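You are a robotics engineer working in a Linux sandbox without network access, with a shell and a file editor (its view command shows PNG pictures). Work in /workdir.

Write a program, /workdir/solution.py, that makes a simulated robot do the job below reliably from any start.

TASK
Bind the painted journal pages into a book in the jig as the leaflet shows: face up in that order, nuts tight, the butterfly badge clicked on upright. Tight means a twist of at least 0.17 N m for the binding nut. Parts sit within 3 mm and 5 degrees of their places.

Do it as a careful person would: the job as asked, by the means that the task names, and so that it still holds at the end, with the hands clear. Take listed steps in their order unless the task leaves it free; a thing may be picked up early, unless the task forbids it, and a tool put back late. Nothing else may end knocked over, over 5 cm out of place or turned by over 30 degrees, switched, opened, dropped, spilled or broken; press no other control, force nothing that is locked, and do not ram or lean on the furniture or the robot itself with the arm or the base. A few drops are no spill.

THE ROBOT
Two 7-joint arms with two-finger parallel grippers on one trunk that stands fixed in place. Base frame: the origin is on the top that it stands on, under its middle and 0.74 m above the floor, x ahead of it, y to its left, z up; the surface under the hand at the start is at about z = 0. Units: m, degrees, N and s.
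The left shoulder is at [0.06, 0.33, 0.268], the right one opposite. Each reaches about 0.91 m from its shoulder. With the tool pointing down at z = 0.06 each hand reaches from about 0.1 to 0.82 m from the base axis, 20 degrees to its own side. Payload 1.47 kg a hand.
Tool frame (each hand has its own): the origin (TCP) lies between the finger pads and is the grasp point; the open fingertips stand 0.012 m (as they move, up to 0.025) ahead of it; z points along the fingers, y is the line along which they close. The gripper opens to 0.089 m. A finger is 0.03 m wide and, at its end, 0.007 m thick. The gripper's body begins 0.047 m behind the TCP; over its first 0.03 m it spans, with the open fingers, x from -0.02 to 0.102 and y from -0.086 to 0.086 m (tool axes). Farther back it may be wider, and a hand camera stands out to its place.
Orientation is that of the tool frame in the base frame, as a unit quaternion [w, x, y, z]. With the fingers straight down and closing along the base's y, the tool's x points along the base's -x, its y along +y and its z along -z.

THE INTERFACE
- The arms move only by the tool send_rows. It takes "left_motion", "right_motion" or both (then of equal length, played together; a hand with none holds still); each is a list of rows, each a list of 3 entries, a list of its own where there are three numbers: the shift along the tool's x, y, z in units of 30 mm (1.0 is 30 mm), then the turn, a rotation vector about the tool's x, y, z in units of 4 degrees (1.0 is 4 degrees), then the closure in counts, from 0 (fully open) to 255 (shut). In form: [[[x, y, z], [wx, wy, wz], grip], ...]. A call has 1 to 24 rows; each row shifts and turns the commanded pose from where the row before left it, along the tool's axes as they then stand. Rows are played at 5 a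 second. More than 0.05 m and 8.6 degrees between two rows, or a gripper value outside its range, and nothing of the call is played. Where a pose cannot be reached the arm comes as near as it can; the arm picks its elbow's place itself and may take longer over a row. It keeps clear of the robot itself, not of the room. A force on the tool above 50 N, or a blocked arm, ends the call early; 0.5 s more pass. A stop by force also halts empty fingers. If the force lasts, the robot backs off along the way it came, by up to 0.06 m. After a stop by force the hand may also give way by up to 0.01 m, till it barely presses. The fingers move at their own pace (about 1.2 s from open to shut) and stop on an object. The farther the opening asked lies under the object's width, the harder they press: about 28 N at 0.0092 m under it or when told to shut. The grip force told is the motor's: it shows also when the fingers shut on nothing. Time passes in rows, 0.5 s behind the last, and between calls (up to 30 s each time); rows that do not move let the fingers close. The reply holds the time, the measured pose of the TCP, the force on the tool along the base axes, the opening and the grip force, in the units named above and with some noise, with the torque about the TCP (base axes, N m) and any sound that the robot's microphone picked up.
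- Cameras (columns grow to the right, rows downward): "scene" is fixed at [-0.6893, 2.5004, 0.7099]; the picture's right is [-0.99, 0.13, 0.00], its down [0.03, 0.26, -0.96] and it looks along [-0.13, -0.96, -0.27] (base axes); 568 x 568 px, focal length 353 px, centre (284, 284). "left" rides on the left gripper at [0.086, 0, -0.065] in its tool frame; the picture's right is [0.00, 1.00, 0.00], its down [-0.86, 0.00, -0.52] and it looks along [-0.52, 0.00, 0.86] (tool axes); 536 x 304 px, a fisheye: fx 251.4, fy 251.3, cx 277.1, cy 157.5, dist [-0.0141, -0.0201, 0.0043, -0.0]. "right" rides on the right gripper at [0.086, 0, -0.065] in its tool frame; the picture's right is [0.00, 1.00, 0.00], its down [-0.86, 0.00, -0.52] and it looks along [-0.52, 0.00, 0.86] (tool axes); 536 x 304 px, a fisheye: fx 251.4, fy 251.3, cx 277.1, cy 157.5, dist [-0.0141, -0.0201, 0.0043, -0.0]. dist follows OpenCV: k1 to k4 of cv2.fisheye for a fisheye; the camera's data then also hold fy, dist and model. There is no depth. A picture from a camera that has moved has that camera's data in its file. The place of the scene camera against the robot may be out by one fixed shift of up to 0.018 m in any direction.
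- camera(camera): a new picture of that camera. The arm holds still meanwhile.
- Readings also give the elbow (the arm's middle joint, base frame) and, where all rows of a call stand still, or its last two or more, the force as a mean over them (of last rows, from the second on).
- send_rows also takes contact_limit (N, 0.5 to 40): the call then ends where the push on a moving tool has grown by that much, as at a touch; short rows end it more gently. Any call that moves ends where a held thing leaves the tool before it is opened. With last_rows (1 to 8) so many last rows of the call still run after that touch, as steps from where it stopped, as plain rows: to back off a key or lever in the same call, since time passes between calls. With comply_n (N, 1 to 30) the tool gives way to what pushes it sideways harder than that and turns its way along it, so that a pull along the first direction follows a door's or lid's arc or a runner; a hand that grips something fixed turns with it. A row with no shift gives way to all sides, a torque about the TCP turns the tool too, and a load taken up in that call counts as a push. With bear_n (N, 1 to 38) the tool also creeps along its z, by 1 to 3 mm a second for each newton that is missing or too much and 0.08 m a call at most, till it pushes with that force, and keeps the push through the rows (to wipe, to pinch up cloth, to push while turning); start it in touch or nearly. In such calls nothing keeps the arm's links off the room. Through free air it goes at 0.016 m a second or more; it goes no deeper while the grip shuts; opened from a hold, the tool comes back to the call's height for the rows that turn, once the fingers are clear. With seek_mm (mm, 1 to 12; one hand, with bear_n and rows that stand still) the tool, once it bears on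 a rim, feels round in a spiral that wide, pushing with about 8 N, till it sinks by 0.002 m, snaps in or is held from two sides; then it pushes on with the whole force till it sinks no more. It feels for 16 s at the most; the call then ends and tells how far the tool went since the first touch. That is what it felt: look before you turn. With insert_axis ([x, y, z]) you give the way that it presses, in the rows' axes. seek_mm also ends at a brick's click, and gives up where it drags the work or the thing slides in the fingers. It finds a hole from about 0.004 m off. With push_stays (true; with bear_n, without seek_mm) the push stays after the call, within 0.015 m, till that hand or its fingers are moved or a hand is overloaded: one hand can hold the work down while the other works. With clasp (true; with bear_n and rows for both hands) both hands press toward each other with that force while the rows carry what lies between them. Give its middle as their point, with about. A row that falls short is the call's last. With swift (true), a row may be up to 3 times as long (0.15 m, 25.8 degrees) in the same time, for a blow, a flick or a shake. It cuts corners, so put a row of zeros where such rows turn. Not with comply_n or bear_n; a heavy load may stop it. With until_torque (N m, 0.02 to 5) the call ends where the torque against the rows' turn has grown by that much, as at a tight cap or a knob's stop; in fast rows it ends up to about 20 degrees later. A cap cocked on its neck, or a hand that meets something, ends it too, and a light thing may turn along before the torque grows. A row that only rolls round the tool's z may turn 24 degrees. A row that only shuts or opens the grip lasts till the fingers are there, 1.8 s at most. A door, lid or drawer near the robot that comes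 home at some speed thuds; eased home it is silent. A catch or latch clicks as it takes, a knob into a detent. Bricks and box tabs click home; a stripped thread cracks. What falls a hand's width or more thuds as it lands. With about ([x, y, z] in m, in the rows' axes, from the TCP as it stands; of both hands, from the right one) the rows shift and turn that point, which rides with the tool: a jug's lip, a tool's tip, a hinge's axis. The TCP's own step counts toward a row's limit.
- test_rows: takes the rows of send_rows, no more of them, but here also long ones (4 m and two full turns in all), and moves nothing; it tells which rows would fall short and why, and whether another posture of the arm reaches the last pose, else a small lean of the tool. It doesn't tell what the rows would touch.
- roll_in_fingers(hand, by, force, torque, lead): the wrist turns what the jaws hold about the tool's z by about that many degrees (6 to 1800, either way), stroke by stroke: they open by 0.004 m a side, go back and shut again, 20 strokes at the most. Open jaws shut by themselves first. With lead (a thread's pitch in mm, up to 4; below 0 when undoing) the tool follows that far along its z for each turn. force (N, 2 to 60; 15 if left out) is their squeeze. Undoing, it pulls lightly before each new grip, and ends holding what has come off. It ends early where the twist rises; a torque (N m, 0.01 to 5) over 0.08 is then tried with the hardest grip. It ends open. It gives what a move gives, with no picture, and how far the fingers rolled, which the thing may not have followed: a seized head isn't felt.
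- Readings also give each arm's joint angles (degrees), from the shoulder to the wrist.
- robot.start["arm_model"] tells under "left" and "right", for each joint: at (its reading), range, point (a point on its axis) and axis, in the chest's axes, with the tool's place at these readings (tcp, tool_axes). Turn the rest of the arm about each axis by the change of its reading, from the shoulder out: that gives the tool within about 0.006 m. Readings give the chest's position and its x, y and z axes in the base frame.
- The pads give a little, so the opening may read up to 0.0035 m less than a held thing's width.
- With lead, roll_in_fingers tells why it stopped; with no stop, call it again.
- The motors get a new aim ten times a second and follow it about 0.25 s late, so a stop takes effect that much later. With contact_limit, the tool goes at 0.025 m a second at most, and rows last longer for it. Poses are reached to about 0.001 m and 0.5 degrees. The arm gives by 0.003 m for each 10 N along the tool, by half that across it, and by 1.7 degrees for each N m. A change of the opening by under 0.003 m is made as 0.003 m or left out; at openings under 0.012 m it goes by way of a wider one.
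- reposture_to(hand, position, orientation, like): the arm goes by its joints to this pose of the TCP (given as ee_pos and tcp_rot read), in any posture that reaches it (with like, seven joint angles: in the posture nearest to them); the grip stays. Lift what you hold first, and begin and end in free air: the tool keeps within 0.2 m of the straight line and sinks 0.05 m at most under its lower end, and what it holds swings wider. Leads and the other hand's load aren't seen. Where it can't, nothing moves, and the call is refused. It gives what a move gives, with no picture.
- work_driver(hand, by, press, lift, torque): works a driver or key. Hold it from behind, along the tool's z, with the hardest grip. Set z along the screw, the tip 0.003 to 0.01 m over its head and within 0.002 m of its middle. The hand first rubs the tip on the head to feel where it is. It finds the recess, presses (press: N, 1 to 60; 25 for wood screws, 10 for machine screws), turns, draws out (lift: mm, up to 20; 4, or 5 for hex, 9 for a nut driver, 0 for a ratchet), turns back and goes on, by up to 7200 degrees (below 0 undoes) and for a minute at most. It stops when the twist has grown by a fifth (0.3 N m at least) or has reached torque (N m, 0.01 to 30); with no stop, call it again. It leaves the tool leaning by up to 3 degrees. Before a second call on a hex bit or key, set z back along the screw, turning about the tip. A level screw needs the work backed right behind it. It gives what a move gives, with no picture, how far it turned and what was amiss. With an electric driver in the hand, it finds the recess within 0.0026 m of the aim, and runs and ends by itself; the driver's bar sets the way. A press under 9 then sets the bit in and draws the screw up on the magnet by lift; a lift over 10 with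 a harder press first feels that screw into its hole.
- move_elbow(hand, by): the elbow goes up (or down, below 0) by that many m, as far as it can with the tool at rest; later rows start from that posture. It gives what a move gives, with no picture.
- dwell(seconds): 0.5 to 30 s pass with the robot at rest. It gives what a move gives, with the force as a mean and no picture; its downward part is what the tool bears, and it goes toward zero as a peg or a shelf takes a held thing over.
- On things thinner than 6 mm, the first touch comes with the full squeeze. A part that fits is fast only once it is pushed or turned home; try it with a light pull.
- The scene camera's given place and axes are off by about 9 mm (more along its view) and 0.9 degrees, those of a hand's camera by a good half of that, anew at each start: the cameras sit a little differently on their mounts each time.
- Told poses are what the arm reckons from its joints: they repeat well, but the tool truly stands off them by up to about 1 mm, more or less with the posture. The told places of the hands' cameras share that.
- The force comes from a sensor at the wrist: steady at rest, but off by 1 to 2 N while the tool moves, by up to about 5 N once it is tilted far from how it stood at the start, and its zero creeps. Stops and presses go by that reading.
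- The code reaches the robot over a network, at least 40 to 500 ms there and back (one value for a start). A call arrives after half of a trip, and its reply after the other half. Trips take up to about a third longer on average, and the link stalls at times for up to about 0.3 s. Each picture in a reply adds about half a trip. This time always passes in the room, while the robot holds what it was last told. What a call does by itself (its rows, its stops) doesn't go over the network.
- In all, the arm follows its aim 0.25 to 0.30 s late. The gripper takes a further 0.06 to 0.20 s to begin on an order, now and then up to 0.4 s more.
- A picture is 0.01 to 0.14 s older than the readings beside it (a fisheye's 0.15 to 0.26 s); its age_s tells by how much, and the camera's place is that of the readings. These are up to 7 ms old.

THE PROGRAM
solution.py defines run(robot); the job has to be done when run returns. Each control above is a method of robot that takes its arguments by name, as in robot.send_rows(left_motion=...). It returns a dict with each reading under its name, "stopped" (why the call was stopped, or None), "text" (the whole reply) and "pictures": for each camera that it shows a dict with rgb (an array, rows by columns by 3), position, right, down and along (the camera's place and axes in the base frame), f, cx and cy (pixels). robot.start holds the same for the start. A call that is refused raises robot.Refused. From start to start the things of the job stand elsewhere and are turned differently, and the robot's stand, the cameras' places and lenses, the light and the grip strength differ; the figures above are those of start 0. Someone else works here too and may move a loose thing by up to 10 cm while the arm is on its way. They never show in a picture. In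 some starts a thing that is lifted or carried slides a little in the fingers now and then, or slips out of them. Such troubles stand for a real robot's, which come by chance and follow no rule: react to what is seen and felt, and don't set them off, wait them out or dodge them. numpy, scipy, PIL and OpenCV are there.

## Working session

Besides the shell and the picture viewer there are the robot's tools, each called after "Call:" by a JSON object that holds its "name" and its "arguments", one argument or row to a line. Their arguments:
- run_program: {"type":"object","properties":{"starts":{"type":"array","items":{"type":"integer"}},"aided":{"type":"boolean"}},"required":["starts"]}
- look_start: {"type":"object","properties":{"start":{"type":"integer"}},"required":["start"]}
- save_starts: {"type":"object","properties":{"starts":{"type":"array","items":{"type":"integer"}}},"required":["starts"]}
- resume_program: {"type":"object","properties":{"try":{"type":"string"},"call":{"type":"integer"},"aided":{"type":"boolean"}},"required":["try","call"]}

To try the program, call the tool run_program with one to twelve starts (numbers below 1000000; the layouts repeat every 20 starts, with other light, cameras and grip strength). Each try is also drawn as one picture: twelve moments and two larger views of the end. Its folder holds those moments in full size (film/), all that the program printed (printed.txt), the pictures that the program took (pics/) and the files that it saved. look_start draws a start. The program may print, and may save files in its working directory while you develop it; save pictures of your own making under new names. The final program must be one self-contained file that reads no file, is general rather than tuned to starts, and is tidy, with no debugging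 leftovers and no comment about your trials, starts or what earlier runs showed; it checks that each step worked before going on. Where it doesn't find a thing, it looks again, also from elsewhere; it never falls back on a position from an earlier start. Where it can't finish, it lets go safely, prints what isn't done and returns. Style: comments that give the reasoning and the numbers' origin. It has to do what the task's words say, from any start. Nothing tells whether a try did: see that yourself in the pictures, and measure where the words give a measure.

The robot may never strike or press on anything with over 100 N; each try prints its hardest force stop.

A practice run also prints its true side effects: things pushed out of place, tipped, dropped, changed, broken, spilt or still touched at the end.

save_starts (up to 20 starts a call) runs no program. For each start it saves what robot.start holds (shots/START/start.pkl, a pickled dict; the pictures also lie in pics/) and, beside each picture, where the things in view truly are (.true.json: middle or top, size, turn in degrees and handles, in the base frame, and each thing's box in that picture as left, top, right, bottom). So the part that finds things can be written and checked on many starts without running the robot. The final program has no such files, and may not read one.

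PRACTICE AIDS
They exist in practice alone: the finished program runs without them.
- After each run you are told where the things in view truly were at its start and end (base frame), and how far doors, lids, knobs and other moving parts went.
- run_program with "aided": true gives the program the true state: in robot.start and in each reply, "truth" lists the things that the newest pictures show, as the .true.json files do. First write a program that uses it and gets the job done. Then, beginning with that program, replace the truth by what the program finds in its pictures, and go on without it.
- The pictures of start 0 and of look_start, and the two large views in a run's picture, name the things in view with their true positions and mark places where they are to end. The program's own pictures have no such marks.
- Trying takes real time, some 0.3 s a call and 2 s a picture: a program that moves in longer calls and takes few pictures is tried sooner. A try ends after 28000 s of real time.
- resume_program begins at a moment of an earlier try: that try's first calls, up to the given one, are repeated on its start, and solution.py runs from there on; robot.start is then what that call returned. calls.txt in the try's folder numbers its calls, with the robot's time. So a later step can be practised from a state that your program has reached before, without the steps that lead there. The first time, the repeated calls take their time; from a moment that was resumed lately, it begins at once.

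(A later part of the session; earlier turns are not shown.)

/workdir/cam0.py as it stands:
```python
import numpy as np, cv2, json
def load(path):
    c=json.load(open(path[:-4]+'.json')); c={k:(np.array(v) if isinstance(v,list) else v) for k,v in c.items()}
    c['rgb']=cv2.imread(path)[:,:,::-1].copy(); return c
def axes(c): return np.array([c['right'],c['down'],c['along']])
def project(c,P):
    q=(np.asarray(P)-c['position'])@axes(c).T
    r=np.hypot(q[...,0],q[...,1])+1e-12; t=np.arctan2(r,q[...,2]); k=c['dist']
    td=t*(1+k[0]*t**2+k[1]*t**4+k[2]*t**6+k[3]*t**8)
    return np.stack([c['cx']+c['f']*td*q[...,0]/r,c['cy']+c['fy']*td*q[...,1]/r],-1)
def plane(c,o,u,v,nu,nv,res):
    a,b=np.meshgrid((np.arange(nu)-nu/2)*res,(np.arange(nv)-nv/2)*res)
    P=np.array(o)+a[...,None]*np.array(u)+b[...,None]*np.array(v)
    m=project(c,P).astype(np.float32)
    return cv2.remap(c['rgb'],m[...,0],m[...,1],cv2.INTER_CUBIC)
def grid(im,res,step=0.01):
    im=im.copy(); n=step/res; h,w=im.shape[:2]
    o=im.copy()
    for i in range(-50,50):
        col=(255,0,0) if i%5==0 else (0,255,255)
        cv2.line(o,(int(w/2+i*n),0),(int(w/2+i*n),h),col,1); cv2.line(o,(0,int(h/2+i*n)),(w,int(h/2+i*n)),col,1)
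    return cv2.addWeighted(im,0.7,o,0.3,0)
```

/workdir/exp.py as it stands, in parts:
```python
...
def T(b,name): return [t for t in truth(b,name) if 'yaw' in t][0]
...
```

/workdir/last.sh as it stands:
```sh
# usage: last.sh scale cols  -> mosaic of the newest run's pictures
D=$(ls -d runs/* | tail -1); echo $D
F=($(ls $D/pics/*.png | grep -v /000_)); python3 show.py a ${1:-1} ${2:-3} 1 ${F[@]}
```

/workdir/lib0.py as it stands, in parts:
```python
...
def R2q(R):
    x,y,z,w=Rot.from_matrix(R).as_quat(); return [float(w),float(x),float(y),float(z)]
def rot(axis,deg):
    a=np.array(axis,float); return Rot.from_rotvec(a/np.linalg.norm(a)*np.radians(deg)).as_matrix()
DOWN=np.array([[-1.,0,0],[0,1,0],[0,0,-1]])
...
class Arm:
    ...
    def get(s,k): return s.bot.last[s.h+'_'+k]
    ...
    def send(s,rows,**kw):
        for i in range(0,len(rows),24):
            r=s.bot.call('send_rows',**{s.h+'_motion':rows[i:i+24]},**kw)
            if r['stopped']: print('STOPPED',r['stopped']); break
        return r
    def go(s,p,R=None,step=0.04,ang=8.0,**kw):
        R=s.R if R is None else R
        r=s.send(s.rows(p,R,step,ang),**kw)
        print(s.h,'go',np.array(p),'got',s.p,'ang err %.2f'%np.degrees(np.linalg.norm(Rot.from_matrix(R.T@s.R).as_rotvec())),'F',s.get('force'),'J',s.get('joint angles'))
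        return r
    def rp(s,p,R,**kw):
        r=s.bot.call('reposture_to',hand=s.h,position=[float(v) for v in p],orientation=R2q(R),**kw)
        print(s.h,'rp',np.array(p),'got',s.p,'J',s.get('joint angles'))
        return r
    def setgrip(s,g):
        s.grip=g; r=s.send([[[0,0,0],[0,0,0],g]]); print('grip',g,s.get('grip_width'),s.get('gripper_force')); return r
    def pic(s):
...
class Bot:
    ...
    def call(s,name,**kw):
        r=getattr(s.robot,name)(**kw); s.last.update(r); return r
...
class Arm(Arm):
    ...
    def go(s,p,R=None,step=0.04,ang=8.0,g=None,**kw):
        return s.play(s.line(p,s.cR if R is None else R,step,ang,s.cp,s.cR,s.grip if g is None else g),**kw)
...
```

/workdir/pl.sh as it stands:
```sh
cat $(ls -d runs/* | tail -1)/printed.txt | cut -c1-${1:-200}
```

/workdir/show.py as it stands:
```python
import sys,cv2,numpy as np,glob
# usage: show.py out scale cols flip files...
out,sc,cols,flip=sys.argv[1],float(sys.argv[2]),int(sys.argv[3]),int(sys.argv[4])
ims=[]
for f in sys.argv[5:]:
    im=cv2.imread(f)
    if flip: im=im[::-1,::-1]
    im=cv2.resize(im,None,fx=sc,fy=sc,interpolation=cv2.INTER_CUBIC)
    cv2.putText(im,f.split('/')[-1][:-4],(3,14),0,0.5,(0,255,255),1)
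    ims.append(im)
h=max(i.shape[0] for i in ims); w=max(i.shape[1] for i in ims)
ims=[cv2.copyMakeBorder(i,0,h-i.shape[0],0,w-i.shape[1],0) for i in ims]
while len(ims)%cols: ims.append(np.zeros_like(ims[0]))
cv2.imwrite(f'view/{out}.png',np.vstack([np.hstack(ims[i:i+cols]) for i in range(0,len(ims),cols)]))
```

Call:
{"name": "resume_program", "arguments": {
  "try": "013_start0",
  "call": 211,
  "aided": true
}}

```text
start 0: the program ran to its end; ended at 304 s after 35 calls; force stops 0; side effects: bind badge is still touched; picture: runs/018_start0/film.png
truly, at the start (base frame, m): red painted page middle [0.253, -0.405, 0.03], turned -86.0 degrees; yellow butterfly page middle [0.409, 0.265, 0.03], turned -93.0 degrees; teal painted page middle [0.253, 0.265, 0.03], turned -88.0 degrees; white intention page middle [0.409, 0.11, 0.03], turned -95.0 degrees; front cover middle [0.409, -0.405, 0.033], turned -87.0 degrees; spine strip middle [0.266, -0.24, 0.022], turned -90.0 degrees; binding nut middle [0.219, 0.174, 0.015], turned -76.0 degrees; binding nut middle [0.273, 0.188, 0.015], turned -111.0 degrees; butterfly badge middle [0.395, 0.022, 0.015], turned -145.0 degrees; small blue canvas middle [0.591, -0.58, 0.009], turned -86.0 degrees; back cover middle [0.286, -0.07, 0.044], turned -90.0 degrees; binding board middle [0.331, -0.07, 0.018], turned -90.0 degrees; binding leaflet middle [0.598, -0.07, 0.133], turned -90.0 degrees
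truly, at the end (base frame, m): red painted page middle [0.287, -0.07, 0.033], turned -90.0 degrees; yellow butterfly page middle [0.286, -0.069, 0.036], turned -90.0 degrees; teal painted page middle [0.287, -0.069, 0.038], turned -90.0 degrees; white intention page middle [0.287, -0.069, 0.04], turned -90.0 degrees; front cover middle [0.287, -0.069, 0.045], turned -90.0 degrees; spine strip middle [0.287, -0.017, 0.047], turned -90.0 degrees; binding nut middle [0.219, 0.174, 0.015], turned -76.0 degrees; binding nut middle [0.273, 0.188, 0.015], turned -111.0 degrees; butterfly badge middle [0.302, -0.079, 0.05], turned -94.0 degrees; back cover middle [0.287, -0.069, 0.044], turned -90.0 degrees; binding board middle [0.331, -0.07, 0.018], turned -90.0 degrees; binding leaflet middle [0.598, -0.07, 0.133], turned -90.0 degrees; yellow brush cloth middle [0.311, 0.477, 0.021], its own corners [[0.232, 0.393, 0.004], [0.315, 0.458, 0.001], [0.359, 0.563, 0.001], [0.201, 0.465, 0.001]], 23% lying open; small green canvas middle [0.591, 0.42, 0.009], turned -176.0 degrees
808] [-1.1, -2.7, 10.9] [-0.02, 0.09, 0.0] 0.0
   TRUE butterfly badge [0.302, -0.079, 0.051] -91.0 0 [0.045, 0.057]
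['stopped', 'text', 'time', 'chest position', 'chest axes', 'truth', 'pictures']
   TXT [] stopped None 282.1
   [ 0.3028 -0.0791  0.0808] [-1.6, -3.2, 13.9] [-0.08, 0.12, 0.0] 0.0
   TRUE butterfly badge [0.303, -0.078, 0.051] -91.0 0 [0.045, 0.056]
['stopped', 'text', 'time', 'chest position', 'chest axes', 'truth', 'pictures']
   TXT ['heard: snap'] stopped None 284.7
   [ 0.3025 -0.0795  0.0797] [-3.3, -4.7, 16.7] [-0.09, 0.14, 0.02] 0.0
   TRUE butterfly badge [0.303, -0.079, 0.05] -91.0 0 [0.044, 0.055]
['stopped', 'text', 'time', 'chest position', 'chest axes', 'heard', 'truth', 'pictures']
   TXT [] stopped None 287.3
   [ 0.3026 -0.0794  0.0795] [-3.5, -7.9, 23.4] [-0.14, 0.16, 0.05] 0.0
   TRUE butterfly badge [0.303, -0.079, 0.05] -91.0 0 [0.044, 0.055]
['stopped', 'text', 'time', 'chest position', 'chest axes', 'truth', 'pictures']
   TXT [] stopped None 289.9
   [ 0.3027 -0.0794  0.0795] [-4.3, -8.8, 25.9] [-0.16, 0.15, 0.05] 0.0
   TRUE butterfly badge [0.303, -0.079, 0.05] -91.0 0 [0.044, 0.055]
['stopped', 'text', 'time', 'chest position', 'chest axes', 'truth', 'pictures']
   TXT [] stopped None 292.5
   [ 0.3029 -0.0794  0.0794] [-6.3, -10.7, 31.0] [-0.16, 0.17, 0.06] 0.0
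   TRUE butterfly badge [0.303, -0.079, 0.049] -91.0 0 [0.044, 0.055]
['stopped', 'text', 'time', 'chest position', 'chest axes', 'truth', 'pictures']
   TXT [] stopped None 295.1
   [ 0.3034 -0.0794  0.0793] [-7.2, -11.4, 33.7] [-0.21, 0.21, 0.05] 0.0
   TRUE butterfly badge [0.304, -0.079, 0.049] -91.0 0 [0.044, 0.055]
['stopped', 'text', 'time', 'chest position', 'chest axes', 'truth', 'pictures']
   resync [-0.0025 -0.0004 -0.0142]
   TRUE butterfly badge [0.303, -0.079, 0.05] -91.0 0 [0.045, 0.056]
   TRUE front cover [0.288, -0.069, 0.045] -89.0 0 [0.042, 0.049]
   TRUE butterfly badge [0.302, -0.079, 0.05] -92.0 0 [0.045, 0.056]
   TRUE front cover [0.287, -0.069, 0.045] -90.0 0 [0.042, 0.049]
   [ 0.3015 -0.0801  0.0752] [0.7, 0.3, -0.1] [-0.07, 0.09, -0.01] 0.0421
   TXT ['stopped in row 4 (right hand): the torque grew by the amount asked; the commanded pose is now the measured one'] stopped stopped in row 4 (right hand): the torque grew by the amount asked; the commanded pose is now the measured one 304.2
   [ 0.3014 -0.0801  0.0753] [0.5, 0.0, -0.1] [-0.03, 0.05, -0.02] 0.0417
   TRUE butterfly badge [0.302, -0.079, 0.05] -94.0 0 [0.045, 0.056]
```

```bash
cd /workdir; cat runs/018_start0/printed.txt | cut -c1-200 | head -32; bash last.sh 0.8 3
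```

```text
   TRUE butterfly badge [0.395, 0.022, 0.015] -145.0 0 [0.009, 0.02]
   TRUE butterfly badge [0.395, 0.021, 0.015] -145.0 0 [0.009, 0.02]
   [0.3948 0.021  0.035 ] [0.4, 0.4, 0.1] [-0.05, 0.07, -0.01] 0.0417
   TRUE butterfly badge [0.299, -0.08, 0.093] -91.0 1 [0.087, 0.099]
   TRUE butterfly badge [0.301, -0.08, 0.059] -91.0 1 [0.053, 0.065]
   >> ["stopped in row 10 (right hand): the force on the tool changed by as much as was asked; the commanded pose now lies on the row's line, as far along as the tool got"]
   resync [ 0.0004 -0.0001  0.0031]
   TRUE butterfly badge [0.302, -0.08, 0.052] -91.0 1 [0.046, 0.058]
   [ 0.3014 -0.0801  0.0691] [0.0, 0.2, 0.9] [-0.06, 0.02, -0.01] 0.0417
   TRUE butterfly badge [0.302, -0.08, 0.051] -91.0 0 [0.046, 0.057]
   >> ["stopped in row 9 (right hand): the force on the tool changed by as much as was asked; the commanded pose now lies on the row's line, as far along as the tool got"]
   resync [0.0002 0.     0.0073]
   TRUE butterfly badge [0.302, -0.08, 0.051] -91.0 0 [0.046, 0.057]
   [ 0.3016 -0.0801  0.0814] [0.2, -0.3, 0.8] [0.03, 0.05, 0.0] 0.0
   TXT [] stopped None 276.9
   [ 0.3017 -0.0798  0.0812] [0.7, -0.1, 4.1] [-0.01, 0.03, -0.01] 0.0
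   TRUE butterfly badge [0.302, -0.079, 0.051] -91.0 0 [0.046, 0.057]
['stopped', 'text', 'time', 'chest position', 'chest axes', 'truth', 'pictures']
   TXT [] stopped None 279.5
   [ 0.3021 -0.0794  0.0808] [-1.1, -2.7, 10.9] [-0.02, 0.09, 0.0] 0.0
   TRUE butterfly badge [0.302, -0.079, 0.051] -91.0 0 [0.045, 0.057]
['stopped', 'text', 'time', 'chest position', 'chest axes', 'truth', 'pictures']
   TXT [] stopped None 282.1
   [ 0.3028 -0.0791  0.0808] [-1.6, -3.2, 13.9] [-0.08, 0.12, 0.0] 0.0
   TRUE butterfly badge [0.303, -0.078, 0.051] -91.0 0 [0.045, 0.056]
['stopped', 'text', 'time', 'chest position', 'chest axes', 'truth', 'pictures']
   TXT ['heard: snap'] stopped None 284.7
   [ 0.3025 -0.0795  0.0797] [-3.3, -4.7, 16.7] [-0.09, 0.14, 0.02] 0.0
   TRUE butterfly badge [0.303, -0.079, 0.05] -91.0 0 [0.044, 0.055]
['stopped', 'text', 'time', 'chest position', 'chest axes', 'heard', 'truth', 'pictures']
   TXT [] stopped None 287.3
   [ 0.3026 -0.0794  0.0795] [-3.5, -7.9, 23.4] [-0.14, 0.16, 0.05] 0.0
runs/018_start0
```

```bash
cd /workdir
python3 - <<'EOF'
from cam0 import *
ims=[]
for f,x in [('runs/013_start0/pics/236_left.png',0.0),('runs/013_start0/pics/239_left.png',0.0)]:
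    c=load(f); im=plane(c,[x,0,0.25],[0,1,0],[0,0,-1],400,640,0.001); ims.append(grid(im,0.001,0.02)[:,:,::-1])
c=load('runs/016_start0/pics/294_right.png'); print(c['position']); im=plane(c,[0,0,0.0],[0,1,0],[1,0,0],400,640,0.0005); ims.append(grid(im,0.0005,0.02)[:,:,::-1])
cv2.imwrite('view/a.png',np.hstack(ims))
EOF
cat > solution.py <<'EOF'
import sys,re; sys.path.insert(0,'/workdir')
from exp import *
def run(robot):
    b=Bot(robot); L=b.L; A=b.Rt
    K=Kin(robot.start,'right'); KL=Kin(robot.start,'left')
    def probe(A,K,p,R,seed,d,tag):
        p=np.array(p,float); q=K.ik(p,R,seed)
        if q is None: print(tag,'no ik'); return
        try: b.call('reposture_to',hand=A.h,position=p.tolist(),orientation=R2q(R),like=q.tolist())
        except robot.Refused as e: print(tag,'refused',e); return
        d=np.array(d,float)
        rows=[[(R.T@d/0.03).tolist(),[0,0,0],0]]*24
        r=robot.test_rows(**{A.h+'_motion':rows}); t=r['text']
        m=re.search(r'row (\d+)',t); n=int(m.group(1)) if m else 25
        for i in range(1,n):
            q2=K.ik(p+d*i,R,q)
            if q2 is None: break
            q=q2
        print(tag,'last ok',p+d*(n-1),'q',q.round(0),'|',t[:170].replace('\n',' '))
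    FAR=rot(Z,180)@DOWN
    L.go([0.35,0.5,0.35],DOWN)
    for z in (0.13,):
      for yaw,j7 in ((0,170),(180,0),(90,-90),(-90,90)):
        R=rot(Z,yaw)@DOWN
        probe(A,K,[0.33,-0.33,z],R,[0,0,0,140,0,40,j7],[-0.006,0,0],'base yaw%d'%yaw)
      for yaw,j7 in ((180,40),(90,-50),(-90,130),(-30,170)):
        R=rot(Z,yaw)@DOWN
        probe(A,K,[0.24,0,z],R,[50,0,0,140,0,40,j7],[-0.01,0,0],'mast yaw%d'%yaw)
    probe(A,K,[0.24,0.15,0.13],FAR,[60,20,0,110,0,50,60],[-0.01,0,0],'behind mast')
    probe(A,K,[0.24,0.15,0.13],FAR,[30,30,50,110,-30,50,60],[-0.01,0,0],'behind mast2')
    probe(A,K,[0.24,0.15,0.13],FAR,[85,30,-50,110,30,50,60],[-0.01,0,0],'behind mast3')
    probe(A,K,[0.3,0.3,0.13],FAR,[60,40,0,70,0,70,60],[-0.01,0,0],'other base')
    probe(A,K,[0.35,0.15,0.33],FAR,[60,20,0,110,0,50,60],[0,0.01,0],'other hand')
    print(L.p,L.get('joint angles'))
EOF
```

```text
[ 0.2502 -0.103   0.1926]
```

Call:
{"name": "run_program", "arguments": {
  "starts": [0],
  "aided": true
}}

```text
start 0: the program ran to its end; ended at 31 s after 21 calls; force stops 0; side effects: none; picture: runs/019_start0/film.png
truly, at the start (base frame, m): red painted page middle [0.253, -0.405, 0.03], turned -86.0 degrees; yellow butterfly page middle [0.409, 0.265, 0.03], turned -93.0 degrees; teal painted page middle [0.253, 0.265, 0.03], turned -88.0 degrees; white intention page middle [0.409, 0.11, 0.03], turned -95.0 degrees; front cover middle [0.409, -0.405, 0.033], turned -87.0 degrees; spine strip middle [0.266, -0.24, 0.022], turned -90.0 degrees; binding nut middle [0.219, 0.174, 0.015], turned -76.0 degrees; binding nut middle [0.273, 0.188, 0.015], turned -111.0 degrees; butterfly badge middle [0.395, 0.022, 0.015], turned -145.0 degrees; small blue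 canvas middle [0.591, -0.58, 0.009], turned -86.0 degrees; back cover middle [0.286, -0.07, 0.044], turned -90.0 degrees; binding board middle [0.331, -0.07, 0.018], turned -90.0 degrees; binding leaflet middle [0.598, -0.07, 0.133], turned -90.0 degrees
truly, at the end (base frame, m): red painted page middle [0.253, -0.405, 0.03], turned -86.0 degrees; yellow butterfly page middle [0.409, 0.265, 0.03], turned -93.0 degrees; teal painted page middle [0.253, 0.265, 0.03], turned -88.0 degrees; white intention page middle [0.409, 0.11, 0.03], turned -95.0 degrees; front cover middle [0.409, -0.405, 0.033], turned -87.0 degrees; spine strip middle [0.266, -0.24, 0.022], turned -90.0 degrees; binding nut middle [0.219, 0.174, 0.015], turned -76.0 degrees; binding nut middle [0.273, 0.188, 0.015], turned -111.0 degrees; butterfly badge middle [0.395, 0.022, 0.015], turned -145.0 degrees; yellow brush cloth middle [0.311, 0.477, 0.021], its own corners [[0.232, 0.393, 0.004], [0.315, 0.458, 0.001], [0.359, 0.563, 0.001], [0.201, 0.465, 0.001]], 23% lying open; back cover middle [0.286, -0.07, 0.044], turned -90.0 degrees; binding board middle [0.331, -0.07, 0.018], turned -90.0 degrees; binding leaflet middle [0.598, -0.07, 0.133], turned -90.0 degrees; small green canvas middle [0.591, 0.42, 0.009], turned -176.0 degrees
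base yaw0 last ok [ 0.234 -0.33   0.13 ] q [ -6. -67.   7. 178.   7.  69. 175.] | right hand would fall short: row 17, 18, 19, 20, 21, 22, 23, 24 (row 17: the arm would meet the robot's body; short by 0.005 m and 0.0 degrees; no clear posture reaches t
base yaw180 last ok [ 0.192 -0.33   0.13 ] q [ -0. -76.  -0. 181.  -0.  75.   0.] | right hand would fall short: row 24 (row 24: the arm would meet the robot's body; short by 0.003 m and 0.0 degrees; another posture of the arm reaches the last pose)
base yaw90 no ik
base yaw-90 last ok [ 0.216 -0.33   0.13 ] q [ 10. -77. -12. 181. -12.  76. -80.] | right hand would fall short: row 20, 21, 22, 23, 24 (row 20: the arm would meet the robot's body; short by 0.006 m and 0.0 degrees; no clear posture reaches the last pose
mast yaw180 last ok [0.05 0.   0.13] q [ 70. -20.  22. 153.  10.  46.  84.] | right hand would fall short: row 20, 21, 22, 23, 24 (row 20: the arm would meet the robot's body; short by 0.006 m and 0.0 degrees; no clear posture reaches the last pose
mast yaw90 no ik
mast yaw-90 last ok [0.08 0.   0.13] q [ 73. -19.  13. 153.   6.  46.  -8.] | right hand would fall short: row 17, 18, 19, 20, 21, 22, 23, 24 (row 17: the arm would meet the robot's body; short by 0.01 m and 0.0 degrees; no clear posture reaches th
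mast yaw-30 no ik
behind mast last ok [0.   0.15 0.13] q [ 84.  10.  14. 122.  -3.  48.  99.] | every row is in reach
behind mast2 last ok [0.   0.15 0.13] q [ 44.  17.  56. 122. -18.  50. 110.] | every row is in reach
behind mast3 last ok [0.   0.15 0.13] q [135.  12. -40. 122.  11.  49.  89.] | every row is in reach
other base last ok [0.19 0.3  0.13] q [77. 39.  3. 77. -2. 63. 79.] | right hand would fall short: row 12, 13, 14, 15, 16, 17, 18, 19, 20, 21, 22, 23, 24 (row 12: the arm would meet the other arm; short by 0.009 m and 0.0 degrees; no clear 
other hand last ok [0.35 0.25 0.33] q [63. 42.  1. 39. -0. 99. 63.] | right hand would fall short: row 11, 12, 13, 14, 15, 16, 17, 18, 19, 20, 21, 22, 23, 24 (row 11: the arm is stretched; short by 0.011 m and 0.0 degrees; no clear posture 
[0.35   0.4986 0.3511] [55.2, -58.8, -46.8, 118.7, -40.3, 105.4, -166.2]
```

```bash
cd /workdir; bash pl.sh 260 | head -6
```

```text
base yaw0 last ok [ 0.234 -0.33   0.13 ] q [ -6. -67.   7. 178.   7.  69. 175.] | right hand would fall short: row 17, 18, 19, 20, 21, 22, 23, 24 (row 17: the arm would meet the robot's body; short by 0.005 m and 0.0 degrees; no clear posture reaches t
base yaw180 last ok [ 0.192 -0.33   0.13 ] q [ -0. -76.  -0. 181.  -0.  75.   0.] | right hand would fall short: row 24 (row 24: the arm would meet the robot's body; short by 0.003 m and 0.0 degrees; another posture of the arm reaches the last pose)
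base yaw90 no ik
base yaw-90 last ok [ 0.216 -0.33   0.13 ] q [ 10. -77. -12. 181. -12.  76. -80.] | right hand would fall short: row 20, 21, 22, 23, 24 (row 20: the arm would meet the robot's body; short by 0.006 m and 0.0 degrees; no clear posture reaches the last pose
mast yaw180 last ok [0.05 0.   0.13] q [ 70. -20.  22. 153.  10.  46.  84.] | right hand would fall short: row 20, 21, 22, 23, 24 (row 20: the arm would meet the robot's body; short by 0.006 m and 0.0 degrees; no clear posture reaches the last pose
mast yaw90 no ik
```

View /workdir/view/a.png

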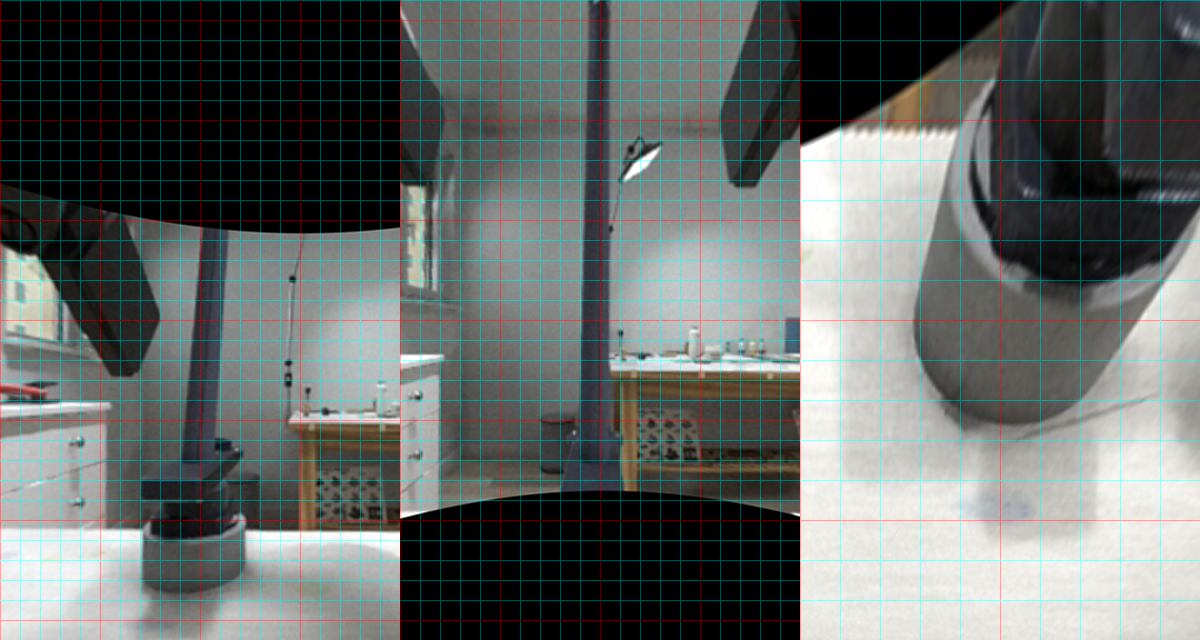

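```bash
mkdir -p /workdir/src; cd /workdir/src; cat > a_geom.py <<'EOF'
from dataclasses import dataclass, field
from itertools import product
from typing import NamedTuple

import cv2
import numpy as np
from scipy.spatial.transform import Rotation

# ---------------------------------------------------------------------------------------------
# The parts (m). Sizes and heights were read off the parts; every place is found in pictures.
# ---------------------------------------------------------------------------------------------
BOARD_TOP = 0.009             # the binding board lies on the table, whose top is z = 0
REST_TOP = 0.029              # top of the jig and of the blocks that the sheets lie on
REST_HALF = 0.029             # half the side of such a block
HOLE_ALONG = 0.036            # holes and posts: either side of a sheet's middle, along the spine
HOLE_ACROSS = 0.0515          # ... and this far from the middle toward the spine
HOLE_RADIUS = 0.0035
POST_TOP = 0.060
STRIP_HALF = np.array([0.0625, 0.010])
STRIP_THICK = 0.005
STRIP_REST_TOP = 0.019
NUT_RADIUS, NUT_HEIGHT = 0.012, 0.011
BADGE_RADIUS, BADGE_HEIGHT = 0.021, 0.011
STUD = np.array([0.015, -0.010])   # the badge's stud, from the front cover's middle

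# Half side and thickness of the sheets, in the leaflet's order from the bottom up.
SHEETS = {"back cover": (0.0655, 0.003), "red page": (0.0625, 0.0025),
          "yellow page": (0.0625, 0.0025), "teal page": (0.0625, 0.0025),
          "white page": (0.0625, 0.0025), "front cover": (0.0655, 0.003)}

X, Y, Z = np.eye(3)
DOWN = np.diag([-1.0, 1.0, -1.0])   # fingers down, closing along y, camera on the robot's side
FULL_OPENING = 0.089
CAMERA_ON_TOOL = np.array([0.086, 0.0, -0.065])


class Trouble(Exception):
    """A step did not work out; the text says which."""


# ---------------------------------------------------------------------------------------------
# Geometry
# ---------------------------------------------------------------------------------------------
def turn(axis, degrees):
    return Rotation.from_rotvec(np.radians(degrees) * np.asarray(axis, float)).as_matrix()


def rotation_vector(R):
    return Rotation.from_matrix(R).as_rotvec()


def heading(v):
    return np.degrees(np.arctan2(v[1], v[0]))


def wrap(degrees, period=360):
    return (degrees + period / 2) % period - period / 2


def at_height(p, z):
    return np.array([p[0], p[1], z])


class Pose(NamedTuple):
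    """A pose of the tool and the opening asked of its fingers."""
    p: np.ndarray
    R: np.ndarray
    opening: float = 0.0

    def shifted(self, by):
        return self._replace(p=self.p + by)

    def raised_to(self, z):
        return self._replace(p=at_height(self.p, z))

    def opened(self, opening):
        return self._replace(opening=opening)

    def turned(self, R, about):
        return Pose(about + R @ (self.p - about), R @ self.R, self.opening)

    def toward(self, goal, count):
        """Equal steps along the straight line to goal, the last one being goal."""
        swing = rotation_vector(self.R.T @ goal.R)
        return [Pose(self.p + (goal.p - self.p) * s,
                     self.R @ Rotation.from_rotvec(swing * s).as_matrix(), goal.opening)
                for s in np.arange(1, count + 1) / count]

    def steps_to(self, goal, shift, degrees):
        swing = np.degrees(np.linalg.norm(rotation_vector(self.R.T @ goal.R)))
        return int(max(1, np.ceil(np.linalg.norm(goal.p - self.p) / shift), np.ceil(swing / degrees)))


@dataclass
class Solid:
    """A box whose upright edges are rounded by radius; with no width, it is a cylinder."""
    centre: np.ndarray
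    half: tuple
    R: np.ndarray = field(default_factory=lambda: np.eye(3))
    radius: float = 0.0

    def distance(self, points):
        d = np.abs((points - self.centre) @ self.R) - self.half
        side = self.outside(d[..., 0], d[..., 1]) - self.radius
        return self.outside(side, d[..., 2])

    @staticmethod
    def outside(a, b):
        return np.hypot(np.maximum(a, 0), np.maximum(b, 0)) + np.minimum(np.maximum(a, b), 0)


def upright(centre, half, low, high, R=np.eye(3), radius=0.0):
    return Solid(at_height(centre, (low + high) / 2), (*half, (high - low) / 2), R, radius)


def clearance(points, radii, solids):
    """Least gap between balls (points[..., n, 3], radii[n]) and the solids; below 0 they meet."""
    gap = np.full(points.shape[:-2], 1.0)
    for solid in solids:
        gap = np.minimum(gap, (solid.distance(points) - radii).min(-1))
    return gap


def tip_reach(opening):
    """How far the fingertips stand ahead of the TCP: they swing on links of 55 mm."""
    return np.sqrt(0.055 ** 2 - (opening / 2 - 0.009) ** 2) - 0.0299


def finger_points(opening):
    """Points on the left and right finger, shape (2, n, 3), in the tool frame.

    The pairs are (distance behind the tip, thickness there): a thin tip, a thicker shank, and the
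    linkage that bulges out toward the knuckle.
    """
    profile = [(0, 0.0065), (0.006, 0.0065), (0.012, 0.0125), (0.022, 0.0125), (0.034, 0.0125),
               (0.048, 0.031), (0.063, 0.051)]
    one = np.array([[x, min(opening / 2 + y, 0.086), tip_reach(opening) - back]
                    for back, thick in profile for y in (0, thick)
                    for x in (-0.015, -0.005, 0.005, 0.015)])
    return np.array([one, one * [1, -1, 1]])


# Balls (x, y, z, radius) that cover the gripper's body, its side block and the camera.
HAND_BALLS = np.array([[0, 0.025, -0.075, 0.028], [0, -0.025, -0.075, 0.028],
                       [0, 0.014, -0.110, 0.037], [0, -0.014, -0.110, 0.037],
                       [-0.032, 0, -0.100, 0.025], [0.055, 0, -0.085, 0.020],
                       [0.083, 0, -0.067, 0.022]])


def hand_clearance(poses, solids):
    """Least gap between the hand and the solids at each of the poses."""
    balls = {w: np.vstack([np.pad(finger_points(w).reshape(-1, 3), ((0, 0), (0, 1))), HAND_BALLS])
             for w in {pose.opening for pose in poses}}
    points = np.array([pose.p + balls[pose.opening][:, :3] @ pose.R.T for pose in poses])
    return clearance(points, balls[poses[0].opening][:, 3], solids)


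class Chain:
    """Kinematics of one arm, for many postures (rows of joint angles in degrees) at once."""

    def __init__(self, start, hand):
        model = start["arm_model"][hand]
        chest, origin = np.array(start["chest axes"]), np.array(start["chest position"])
        self.home = np.array(model["at"], float)
        self.limits = np.array(model["range"], float).T
        self.points = origin + np.array(model["point"]) @ chest
        self.axes = np.array(model["axis"]) @ chest
        self.axes /= np.linalg.norm(self.axes, axis=1, keepdims=True)
        self.tcp = origin + np.array(model["tcp"]) @ chest
        self.tool = Rotation.from_matrix((np.array(model["tool_axes"]) @ chest).T).as_matrix()
        self.shoulder = self.points[0]

    def forward(self, q):
        """TCP, tool axes, and a point on each joint's axis with that axis."""
        R, shift = np.tile(np.eye(3), (len(q), 1, 1)), np.zeros((len(q), 3))
        points, axes = [], []
        for point, axis, angle in zip(self.points, self.axes, np.radians(q - self.home).T):
            points.append(R @ point + shift)
            axes.append(R @ axis)
            R = R @ Rotation.from_rotvec(angle[:, None] * axis).as_matrix()
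            shift = points[-1] - R @ point
        return R @ self.tcp + shift, R @ self.tool, np.stack(points, 1), np.stack(axes, 1)

    def solve(self, q, p, R, rounds):
        """Postures near q that reach the poses (damped least squares), and what error is left."""
        for _ in range(rounds):
            tcp, tool, points, axes = self.forward(q)
            error = np.hstack([p - tcp, 0.2 * rotation_vector(R @ tool.transpose(0, 2, 1))])
            J = np.concatenate([np.cross(axes, tcp[:, None] - points), 0.2 * axes], 2)
            damped = J.transpose(0, 2, 1) @ J + 1e-4 * np.eye(6)
            step = np.degrees(J @ np.linalg.solve(damped, error[..., None]))[..., 0]
            q = q + step * np.minimum(1, 25 / (np.abs(step).max(1, keepdims=True) + 1e-9))
        return q, np.linalg.norm(error, axis=1)

    def seeds(self, pose):
        """Elbow-up first guesses: three swings of the elbow, three bends and two rolls of the wrist."""
        way = np.sign(self.axes[0, 2]) * heading(pose.p - 0.2 * pose.R[:, 2] - self.shoulder)
        return np.array([[way + swing, 10, -swing, 120, bend, 55, roll]
                         for swing, bend, roll in product((-40, 0, 40), (-70, 0, 70), (-90, 90))], float)

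    def margin(self, q):
        """Degrees left to the nearest joint limit; an elbow under 35 degrees counts as stretched."""
        return np.minimum(np.minimum(q - self.limits[0], self.limits[1] - q).min(-1), q[..., 3] - 35)

    def balls(self, q):
        """Balls that cover the arm: points, radii, and how many of them make the upper arm."""
        tcp, tool, joints, axes = self.forward(q)
        shoulder, top, elbow, wrist, flange = (joints[:, i] for i in (1, 2, 3, 4, 6))
        bend = wrist + axes[:, 4] * np.sum((elbow - wrist) * axes[:, 4], 1, keepdims=True)
        upper = [(shoulder + (top - shoulder) * s, 0.06) for s in (0, 0.33, 0.66, 1)] + [(elbow, 0.065)]
        lower = [(bend + (wrist - bend) * s, 0.05) for s in (0, 0.2, 0.4, 0.6, 0.8, 1)]
        lower += [((wrist + flange) / 2, 0.05), (flange, 0.045)]
        lower += [(tcp + tool @ ball[:3], ball[3]) for ball in HAND_BALLS]
        lower += [(tcp + tool @ [0, y, z], r) for y, z, r in ((0.03, -0.02, 0.025), (-0.03, -0.02, 0.025))]
        return (np.stack([point for point, _ in upper + lower], 1),
                np.array([radius for _, radius in upper + lower]), len(upper))


# The camera mast between the arms: its foot, the bracket above that, and the pole.
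MAST = [upright((0, 0), (0, 0), 0, 0.09, radius=0.046), upright((0, 0), (0.055, 0.025), 0.08, 0.11),
        upright((-0.025, 0), (0.01, 0), 0.1, 0.8, radius=0.02)]
EOF
cat > b_arm.py <<'EOF'


# ---------------------------------------------------------------------------------------------
# Moving an arm
# ---------------------------------------------------------------------------------------------
class Arm:
    """One arm: plans postures that keep clear of things, and plays poses as rows."""

    def __init__(self, robot, hand, readings, solids):
        self.robot, self.hand, self.readings, self.solids = robot, hand, readings, solids
        self.chain = Chain(robot.start, hand)
        self.column = [upright(self.chain.shoulder, (0, 0), 0, 0.3, radius=0.052),
                       upright(self.chain.shoulder, (0, 0), 0, 0.015, radius=0.065)]
        self.other = None
        self.lens = Lens()
        self.aim = self.measured().opened(FULL_OPENING)   # rows are steps from the commanded pose

    def read(self, name):
        return self.readings[f"{self.hand}_{name}"]

    def joints(self):
        return np.array(self.read("joint angles"), float)

    def measured(self):
        w, x, y, z = self.read("tcp_rot")
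        return Pose(np.array(self.read("ee_pos")), Rotation.from_quat([x, y, z, w]).as_matrix(),
                    self.read("grip_width"))

    def call(self, control, **arguments):
        reply = getattr(self.robot, control)(**arguments)
        self.readings.update(reply)
        return reply

    def resync(self):
        self.aim = self.measured().opened(self.aim.opening)

    def rows(self, poses):
        rows, last = [], self.aim
        for pose in poses:
            closure = int(round(255 * (1 - np.clip(pose.opening / FULL_OPENING, 0, 1))))
            rows.append([(last.R.T @ (pose.p - last.p) / 0.03).tolist(),
                         (np.degrees(rotation_vector(last.R.T @ pose.R)) / 4).tolist(), closure])
            last = pose
        return {f"{self.hand}_motion": rows}

    def play(self, poses, **options):
        """One row for each pose. Returns whether the tool got to the last one."""
        for first in range(0, len(poses), 24):
            part = poses[first:first + 24]
            reply = self.call("send_rows", **self.rows(part), **options)
            self.aim = part[-1]
            if reply["stopped"] or "bear_n" in options or np.linalg.norm(self.measured().p - self.aim.p) > 0.004:
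                self.resync()
                return False
        return True

    def move(self, *goals, step=0.035, **options):
        """Go through the goals on straight lines, by rows of the given length."""
        poses, last = [], self.aim
        for goal in goals:
            poses += last.toward(goal, last.steps_to(goal, step, 8))
            last = goal
        return self.play(poses, **options)

    def settle(self, goal):
        """Go to goal and take out the half millimetre of backlash that the readings then show."""
        if not self.move(goal, step=0.01):
            return False
        self.play([self.aim.shifted(goal.p - self.measured().p)] * 2)
        return True

    def set_opening(self, opening):
        self.play([self.aim.opened(opening)])

    def holds(self, width, tolerance):
        """The pads give a little, so the opening may read less than the width but not more."""
        return width - tolerance < self.read("grip_width") < width + 0.002

    def picture(self):
        self.call("dwell", seconds=0.5)   # a picture is up to 0.26 s old: be at rest by then
        return View(self.call("camera", camera=self.hand)["pictures"][self.hand], self)

    # Planning
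    def room_to_spare(self, q):
        """Least gap between the arm in each posture and the robot itself or the things around."""
        points, radii, upper = self.chain.balls(q)
        other, other_radii, _ = self.other.chain.balls(self.other.joints()[None])
        between = np.linalg.norm(points[:, :, None] - other[0], axis=-1) - radii[:, None] - other_radii
        return np.minimum.reduce([
            between.min((1, 2)) - 0.015,      # the robot keeps about 15 mm from itself
            clearance(points, radii + 0.012, MAST + self.other.column),
            clearance(points[:, upper + 2:], radii[upper + 2:] + 0.012, self.column),
            clearance(points[:, :upper + 8], radii[:upper + 8] + 0.01, self.solids())])

    def postures(self, paths):
        """For paths of equally many poses: (quality, index of the path, posture to begin it in).

        Rows move the joints about as little as they can, so following a path that way from a
        posture shows what it comes near. Quality is 1 with 20 degrees and 20 mm to spare all the
        way, and 0 at a limit; the best come first.
        """
        index = np.repeat(np.arange(len(paths)), 19)
        q = np.vstack([np.vstack([self.joints(), self.chain.seeds(path[0])]) for path in paths])

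        def reach(q, poses, rounds):
            return self.chain.solve(q, np.array([pose.p for pose in poses])[index],
                                    np.array([pose.R for pose in poses])[index], rounds)

        def rate(q, error):
            spare = np.minimum(self.chain.margin(q) / 20, self.room_to_spare(q) / 0.02)
            return np.where(error < 0.002, np.minimum(spare, 1), -1)

        first, error = reach(q, [path[0] for path in paths], 30)
        first[:, ::2] = wrap(first[:, ::2])
        quality, q = rate(first, error), first
        for k in range(1, len(paths[0])):
            count = max(path[k - 1].steps_to(path[k], 0.05, 15) for path in paths)
            for poses in zip(*[path[k - 1].toward(path[k], count) for path in paths]):
                alive = quality > 0
                if not alive.any():
                    return []
                index, first = index[alive], first[alive]
                q, error = reach(q[alive], poses, 4)
                quality = np.minimum(quality[alive], rate(q, error))
        effort = np.abs(first - self.joints()).sum(1) / 3000 + np.abs(first[:, 2]) / 1000
        order = [i for i in np.argsort(effort - quality) if quality[i] > 0]
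        return [(quality[i] - effort[i], index[i], first[i]) for i in order]

    def swing_is_clear(self, q_from, q_to):
        """Whether the hand keeps off everything while the joints turn evenly between two postures."""
        q = q_from + np.linspace(0, 1, 25)[:, None] * (q_to - q_from)
        tcp, tool = self.chain.forward(q)[:2]
        gap = hand_clearance([Pose(p, R, self.aim.opening) for p, R in zip(tcp, tool)], self.solids())
        return gap.min() > min(0.035, gap[0] - 0.005, gap[-1] - 0.005) and self.room_to_spare(q)[3:-3].min() > -0.01

    def swing(self, pose, q):
        x, y, z, w = Rotation.from_matrix(pose.R).as_quat()
        try:
            reply = self.call("reposture_to", hand=self.hand, position=pose.p.tolist(),
                              orientation=[w, x, y, z], like=q.tolist())
        except self.robot.Refused:
            return False
        self.aim = pose.opened(self.aim.opening)
        if reply["stopped"] or np.linalg.norm(self.measured().p - pose.p) > 0.004:
            self.resync()
            return False
        return True

    def travel(self, pose, q):
        """Go to pose in posture q: directly if that is clear, else over higher stations."""
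        def station(pose, q):
            high = pose.shifted(np.array([0, 0, 0.08]))
            return high, self.chain.solve(q[None], high.p, high.R[None], 10)[0][0]

        now, goal = self.joints(), (pose, q)
        rise, descent = station(self.aim, now), station(pose, q)
        q_home = np.array([q[0], -25, 0, 110, 0, 85, (now[6] + q[6]) / 2])
        tcp, tool = self.chain.forward(q_home[None])[:2]
        home = (Pose(tcp[0], tool[0]), q_home)
        for route in ([goal], [rise, goal], [descent, goal], [rise, descent, goal], [home, goal],
                      [rise, home, descent, goal]):
            chain = [now] + [posture for _, posture in route]
            if all(self.swing_is_clear(a, b) for a, b in zip(chain, chain[1:])):
                if all(self.swing(*stop) for stop in route):
                    return True
                if np.abs(self.joints() - now).max() > 1:
                    return False
        return False

    def begin(self, paths, costs=None):
        """Go to the start of the best path that the arm can follow to its end; returns its index.

        Costs are on the scale of the quality. None comes back if no path will do.
        """
        if not paths:
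            return None
        costs = np.zeros(len(paths)) if costs is None else costs
        ranked, tried = sorted(self.postures(paths), key=lambda c: costs[c[1]] - c[0]), []
        for _, index, q in ranked:
            if any(i == index and np.abs(q - old).max() < 30 for i, old in tried):
                continue
            if len(tried) == 8:
                break
            tried.append((index, q))
            path = paths[index]
            if self.travel(path[0], q) and (len(path) == 1 or self.can_follow(path[1:])):
                return index
        return None

    def can_follow(self, poses):
        reply = self.robot.test_rows(**self.rows(poses))
        return "fall short" not in reply["text"]

    def park(self):
        """Wait high up on the arm's own side, out of the other one's way."""
        place = self.chain.shoulder * [1, 1.5, 0] + [0.24, 0, 0.3]
        if np.linalg.norm(self.measured().p - place) > 0.02:
            if self.begin([[Pose(place, turn(Z, yaw) @ DOWN)] for yaw in range(0, 360, 45)]) is None:
                raise Trouble(f"the {self.hand} arm finds no way to its parking place")

    def look_at(self, target, height, lean=20):
        """A picture from straight above target, or from as near to that as the arm gets.

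        The camera is tilted 31 degrees toward the fingers; leaning the hand back brings what lies
        under the camera from the picture's edge to near its middle.
        """
        paths, costs = [], []
        for yaw, (aside, tilt) in product(range(0, 360, 30), ((0, lean), (0.5, 0), (1.0, -15))):
            R = turn(Z, yaw) @ turn(Y, tilt) @ DOWN
            camera = target + height * (Z - aside * turn(Z, yaw) @ X)
            paths.append([Pose(camera - R @ CAMERA_ON_TOOL, R, self.aim.opening)])
            costs.append(aside)
        gaps = hand_clearance([path[0] for path in paths], self.solids())
        free = np.flatnonzero(gaps > 0.015)
        if self.begin([paths[i] for i in free], np.array(costs)[free]) is None:
            return None
        return self.picture()
EOF
cat > c_view.py <<'EOF'


# ---------------------------------------------------------------------------------------------
# Pictures
# ---------------------------------------------------------------------------------------------
class Lens:
    """How a hand's camera truly sits against its told place: shift (m) and turn (rad), in its own axes."""

    def __init__(self):
        self.offset = np.zeros(6)


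class View:
    """A hand camera's picture, with the means to go between it and the base frame."""

    def __init__(self, picture, arm):
        self.arm, self.lens = arm, arm.lens
        self.told_position = np.array(picture["position"], float)
        self.told_axes = np.array([picture["right"], picture["down"], picture["along"]], float).T
        self.focal = np.array([picture["f"], picture["fy"]])
        self.middle = np.array([picture["cx"], picture["cy"]])
        self.distortion = np.array(picture["dist"], float)
        self.rgb = np.asarray(picture["rgb"], np.float32)

    def camera(self, offset=None):
        offset = self.lens.offset if offset is None else offset
        return (self.told_position + self.told_axes @ offset[:3],
                self.told_axes @ Rotation.from_rotvec(offset[3:]).as_matrix())

    def project(self, points, offset=None):
        position, axes = self.camera(offset)
        q = (points - position) @ axes
        radius = np.hypot(q[..., 0], q[..., 1]) + 1e-12
        angle = np.arctan2(radius, q[..., 2])
        bent = angle * np.polyval([*self.distortion[::-1], 1], angle ** 2)
        return self.middle + self.focal * q[..., :2] * (bent / radius)[..., None]
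EOF
cat > ../dev_survey.py <<'EOF'

import pickle, time
def run(robot):
    readings=dict(robot.start); solids=[upright((0.3,0),(1,1),-0.1,0)]
    L,A=[Arm(robot,h,readings,lambda:solids) for h in ('left','right')]; L.other,A.other=A,L
    log=[]; T={}
    def note(v,tag):
        if v is None: print('no view',tag); return
        for t in readings['truth']:
            if 'yaw' in t: T[(t['name'],tuple(np.round(t['centre'],2)) if 'nut' in t['name'] else 0)]=t
        log.append(dict(tag=tag,hand=v.arm.hand,pic=readings['pictures'][v.arm.hand],readings={k:readings[k] for k in readings if k.startswith(('left','right'))}))
        print(tag,v.arm.hand,readings['time'],v.arm.joints().round(0),round(time.process_time(),1))
    solids.append(upright((0.60,0),(0.15,0.35),0,0.12)); solids.append(upright((0.64,0),(0.12,0.35),0,0.27)); solids.append(upright((0.3,0),(0.2,0.5),0,0.06))
    for a,s in ((L,1),(A,-1)):
        a.other.park()
        for p,yaw in (((0.34,0.13*s,0.24),0),((0.34,0.36*s,0.24),0),((0.19,0.12*s,0.24),180)):
            if a.begin([[Pose(np.array(p),turn(Z,yaw+d)@turn(Y,8)@DOWN)] for d in (0,-20,20)],[0,.3,.3]) is None: print('cannot',p); continue
            note(a.picture(),'survey')
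        J=np.array(T[('back cover',0)]['centre']); J[2]=0.15
        i=a.begin([[Pose(J,turn(Z,y0+k*s*90)@DOWN) for k in range(4)] for y0 in range(0,360,30)])
        print('cal',i)
        for k in range(4):
            if k: a.play(a.aim.toward(a.aim.turned(turn(Z,s*90),J),4))
            note(a.picture(),'cal')
    for (name,_),t in list(T.items()):
        if not any(k in name for k in ('page','front','strip','nut','badge')): continue
        c=np.array(t['centre']); sheet='page' in name or 'front' in name
        a=A if sheet or 'badge' in name or ('nut' in name and c[1]<0.25) else L
        a.other.park()
        note(a.look_at(c,0.2 if sheet else 0.17),name)
    pickle.dump(dict(log=log,T=list(T.values()),start={k:v for k,v in robot.start.items() if k!='pictures'}),open('data.pkl','wb'))
EOF
cd ..; cat src/a_geom.py src/b_arm.py src/c_view.py dev_survey.py > solution.py
```

```text
(no output)
```

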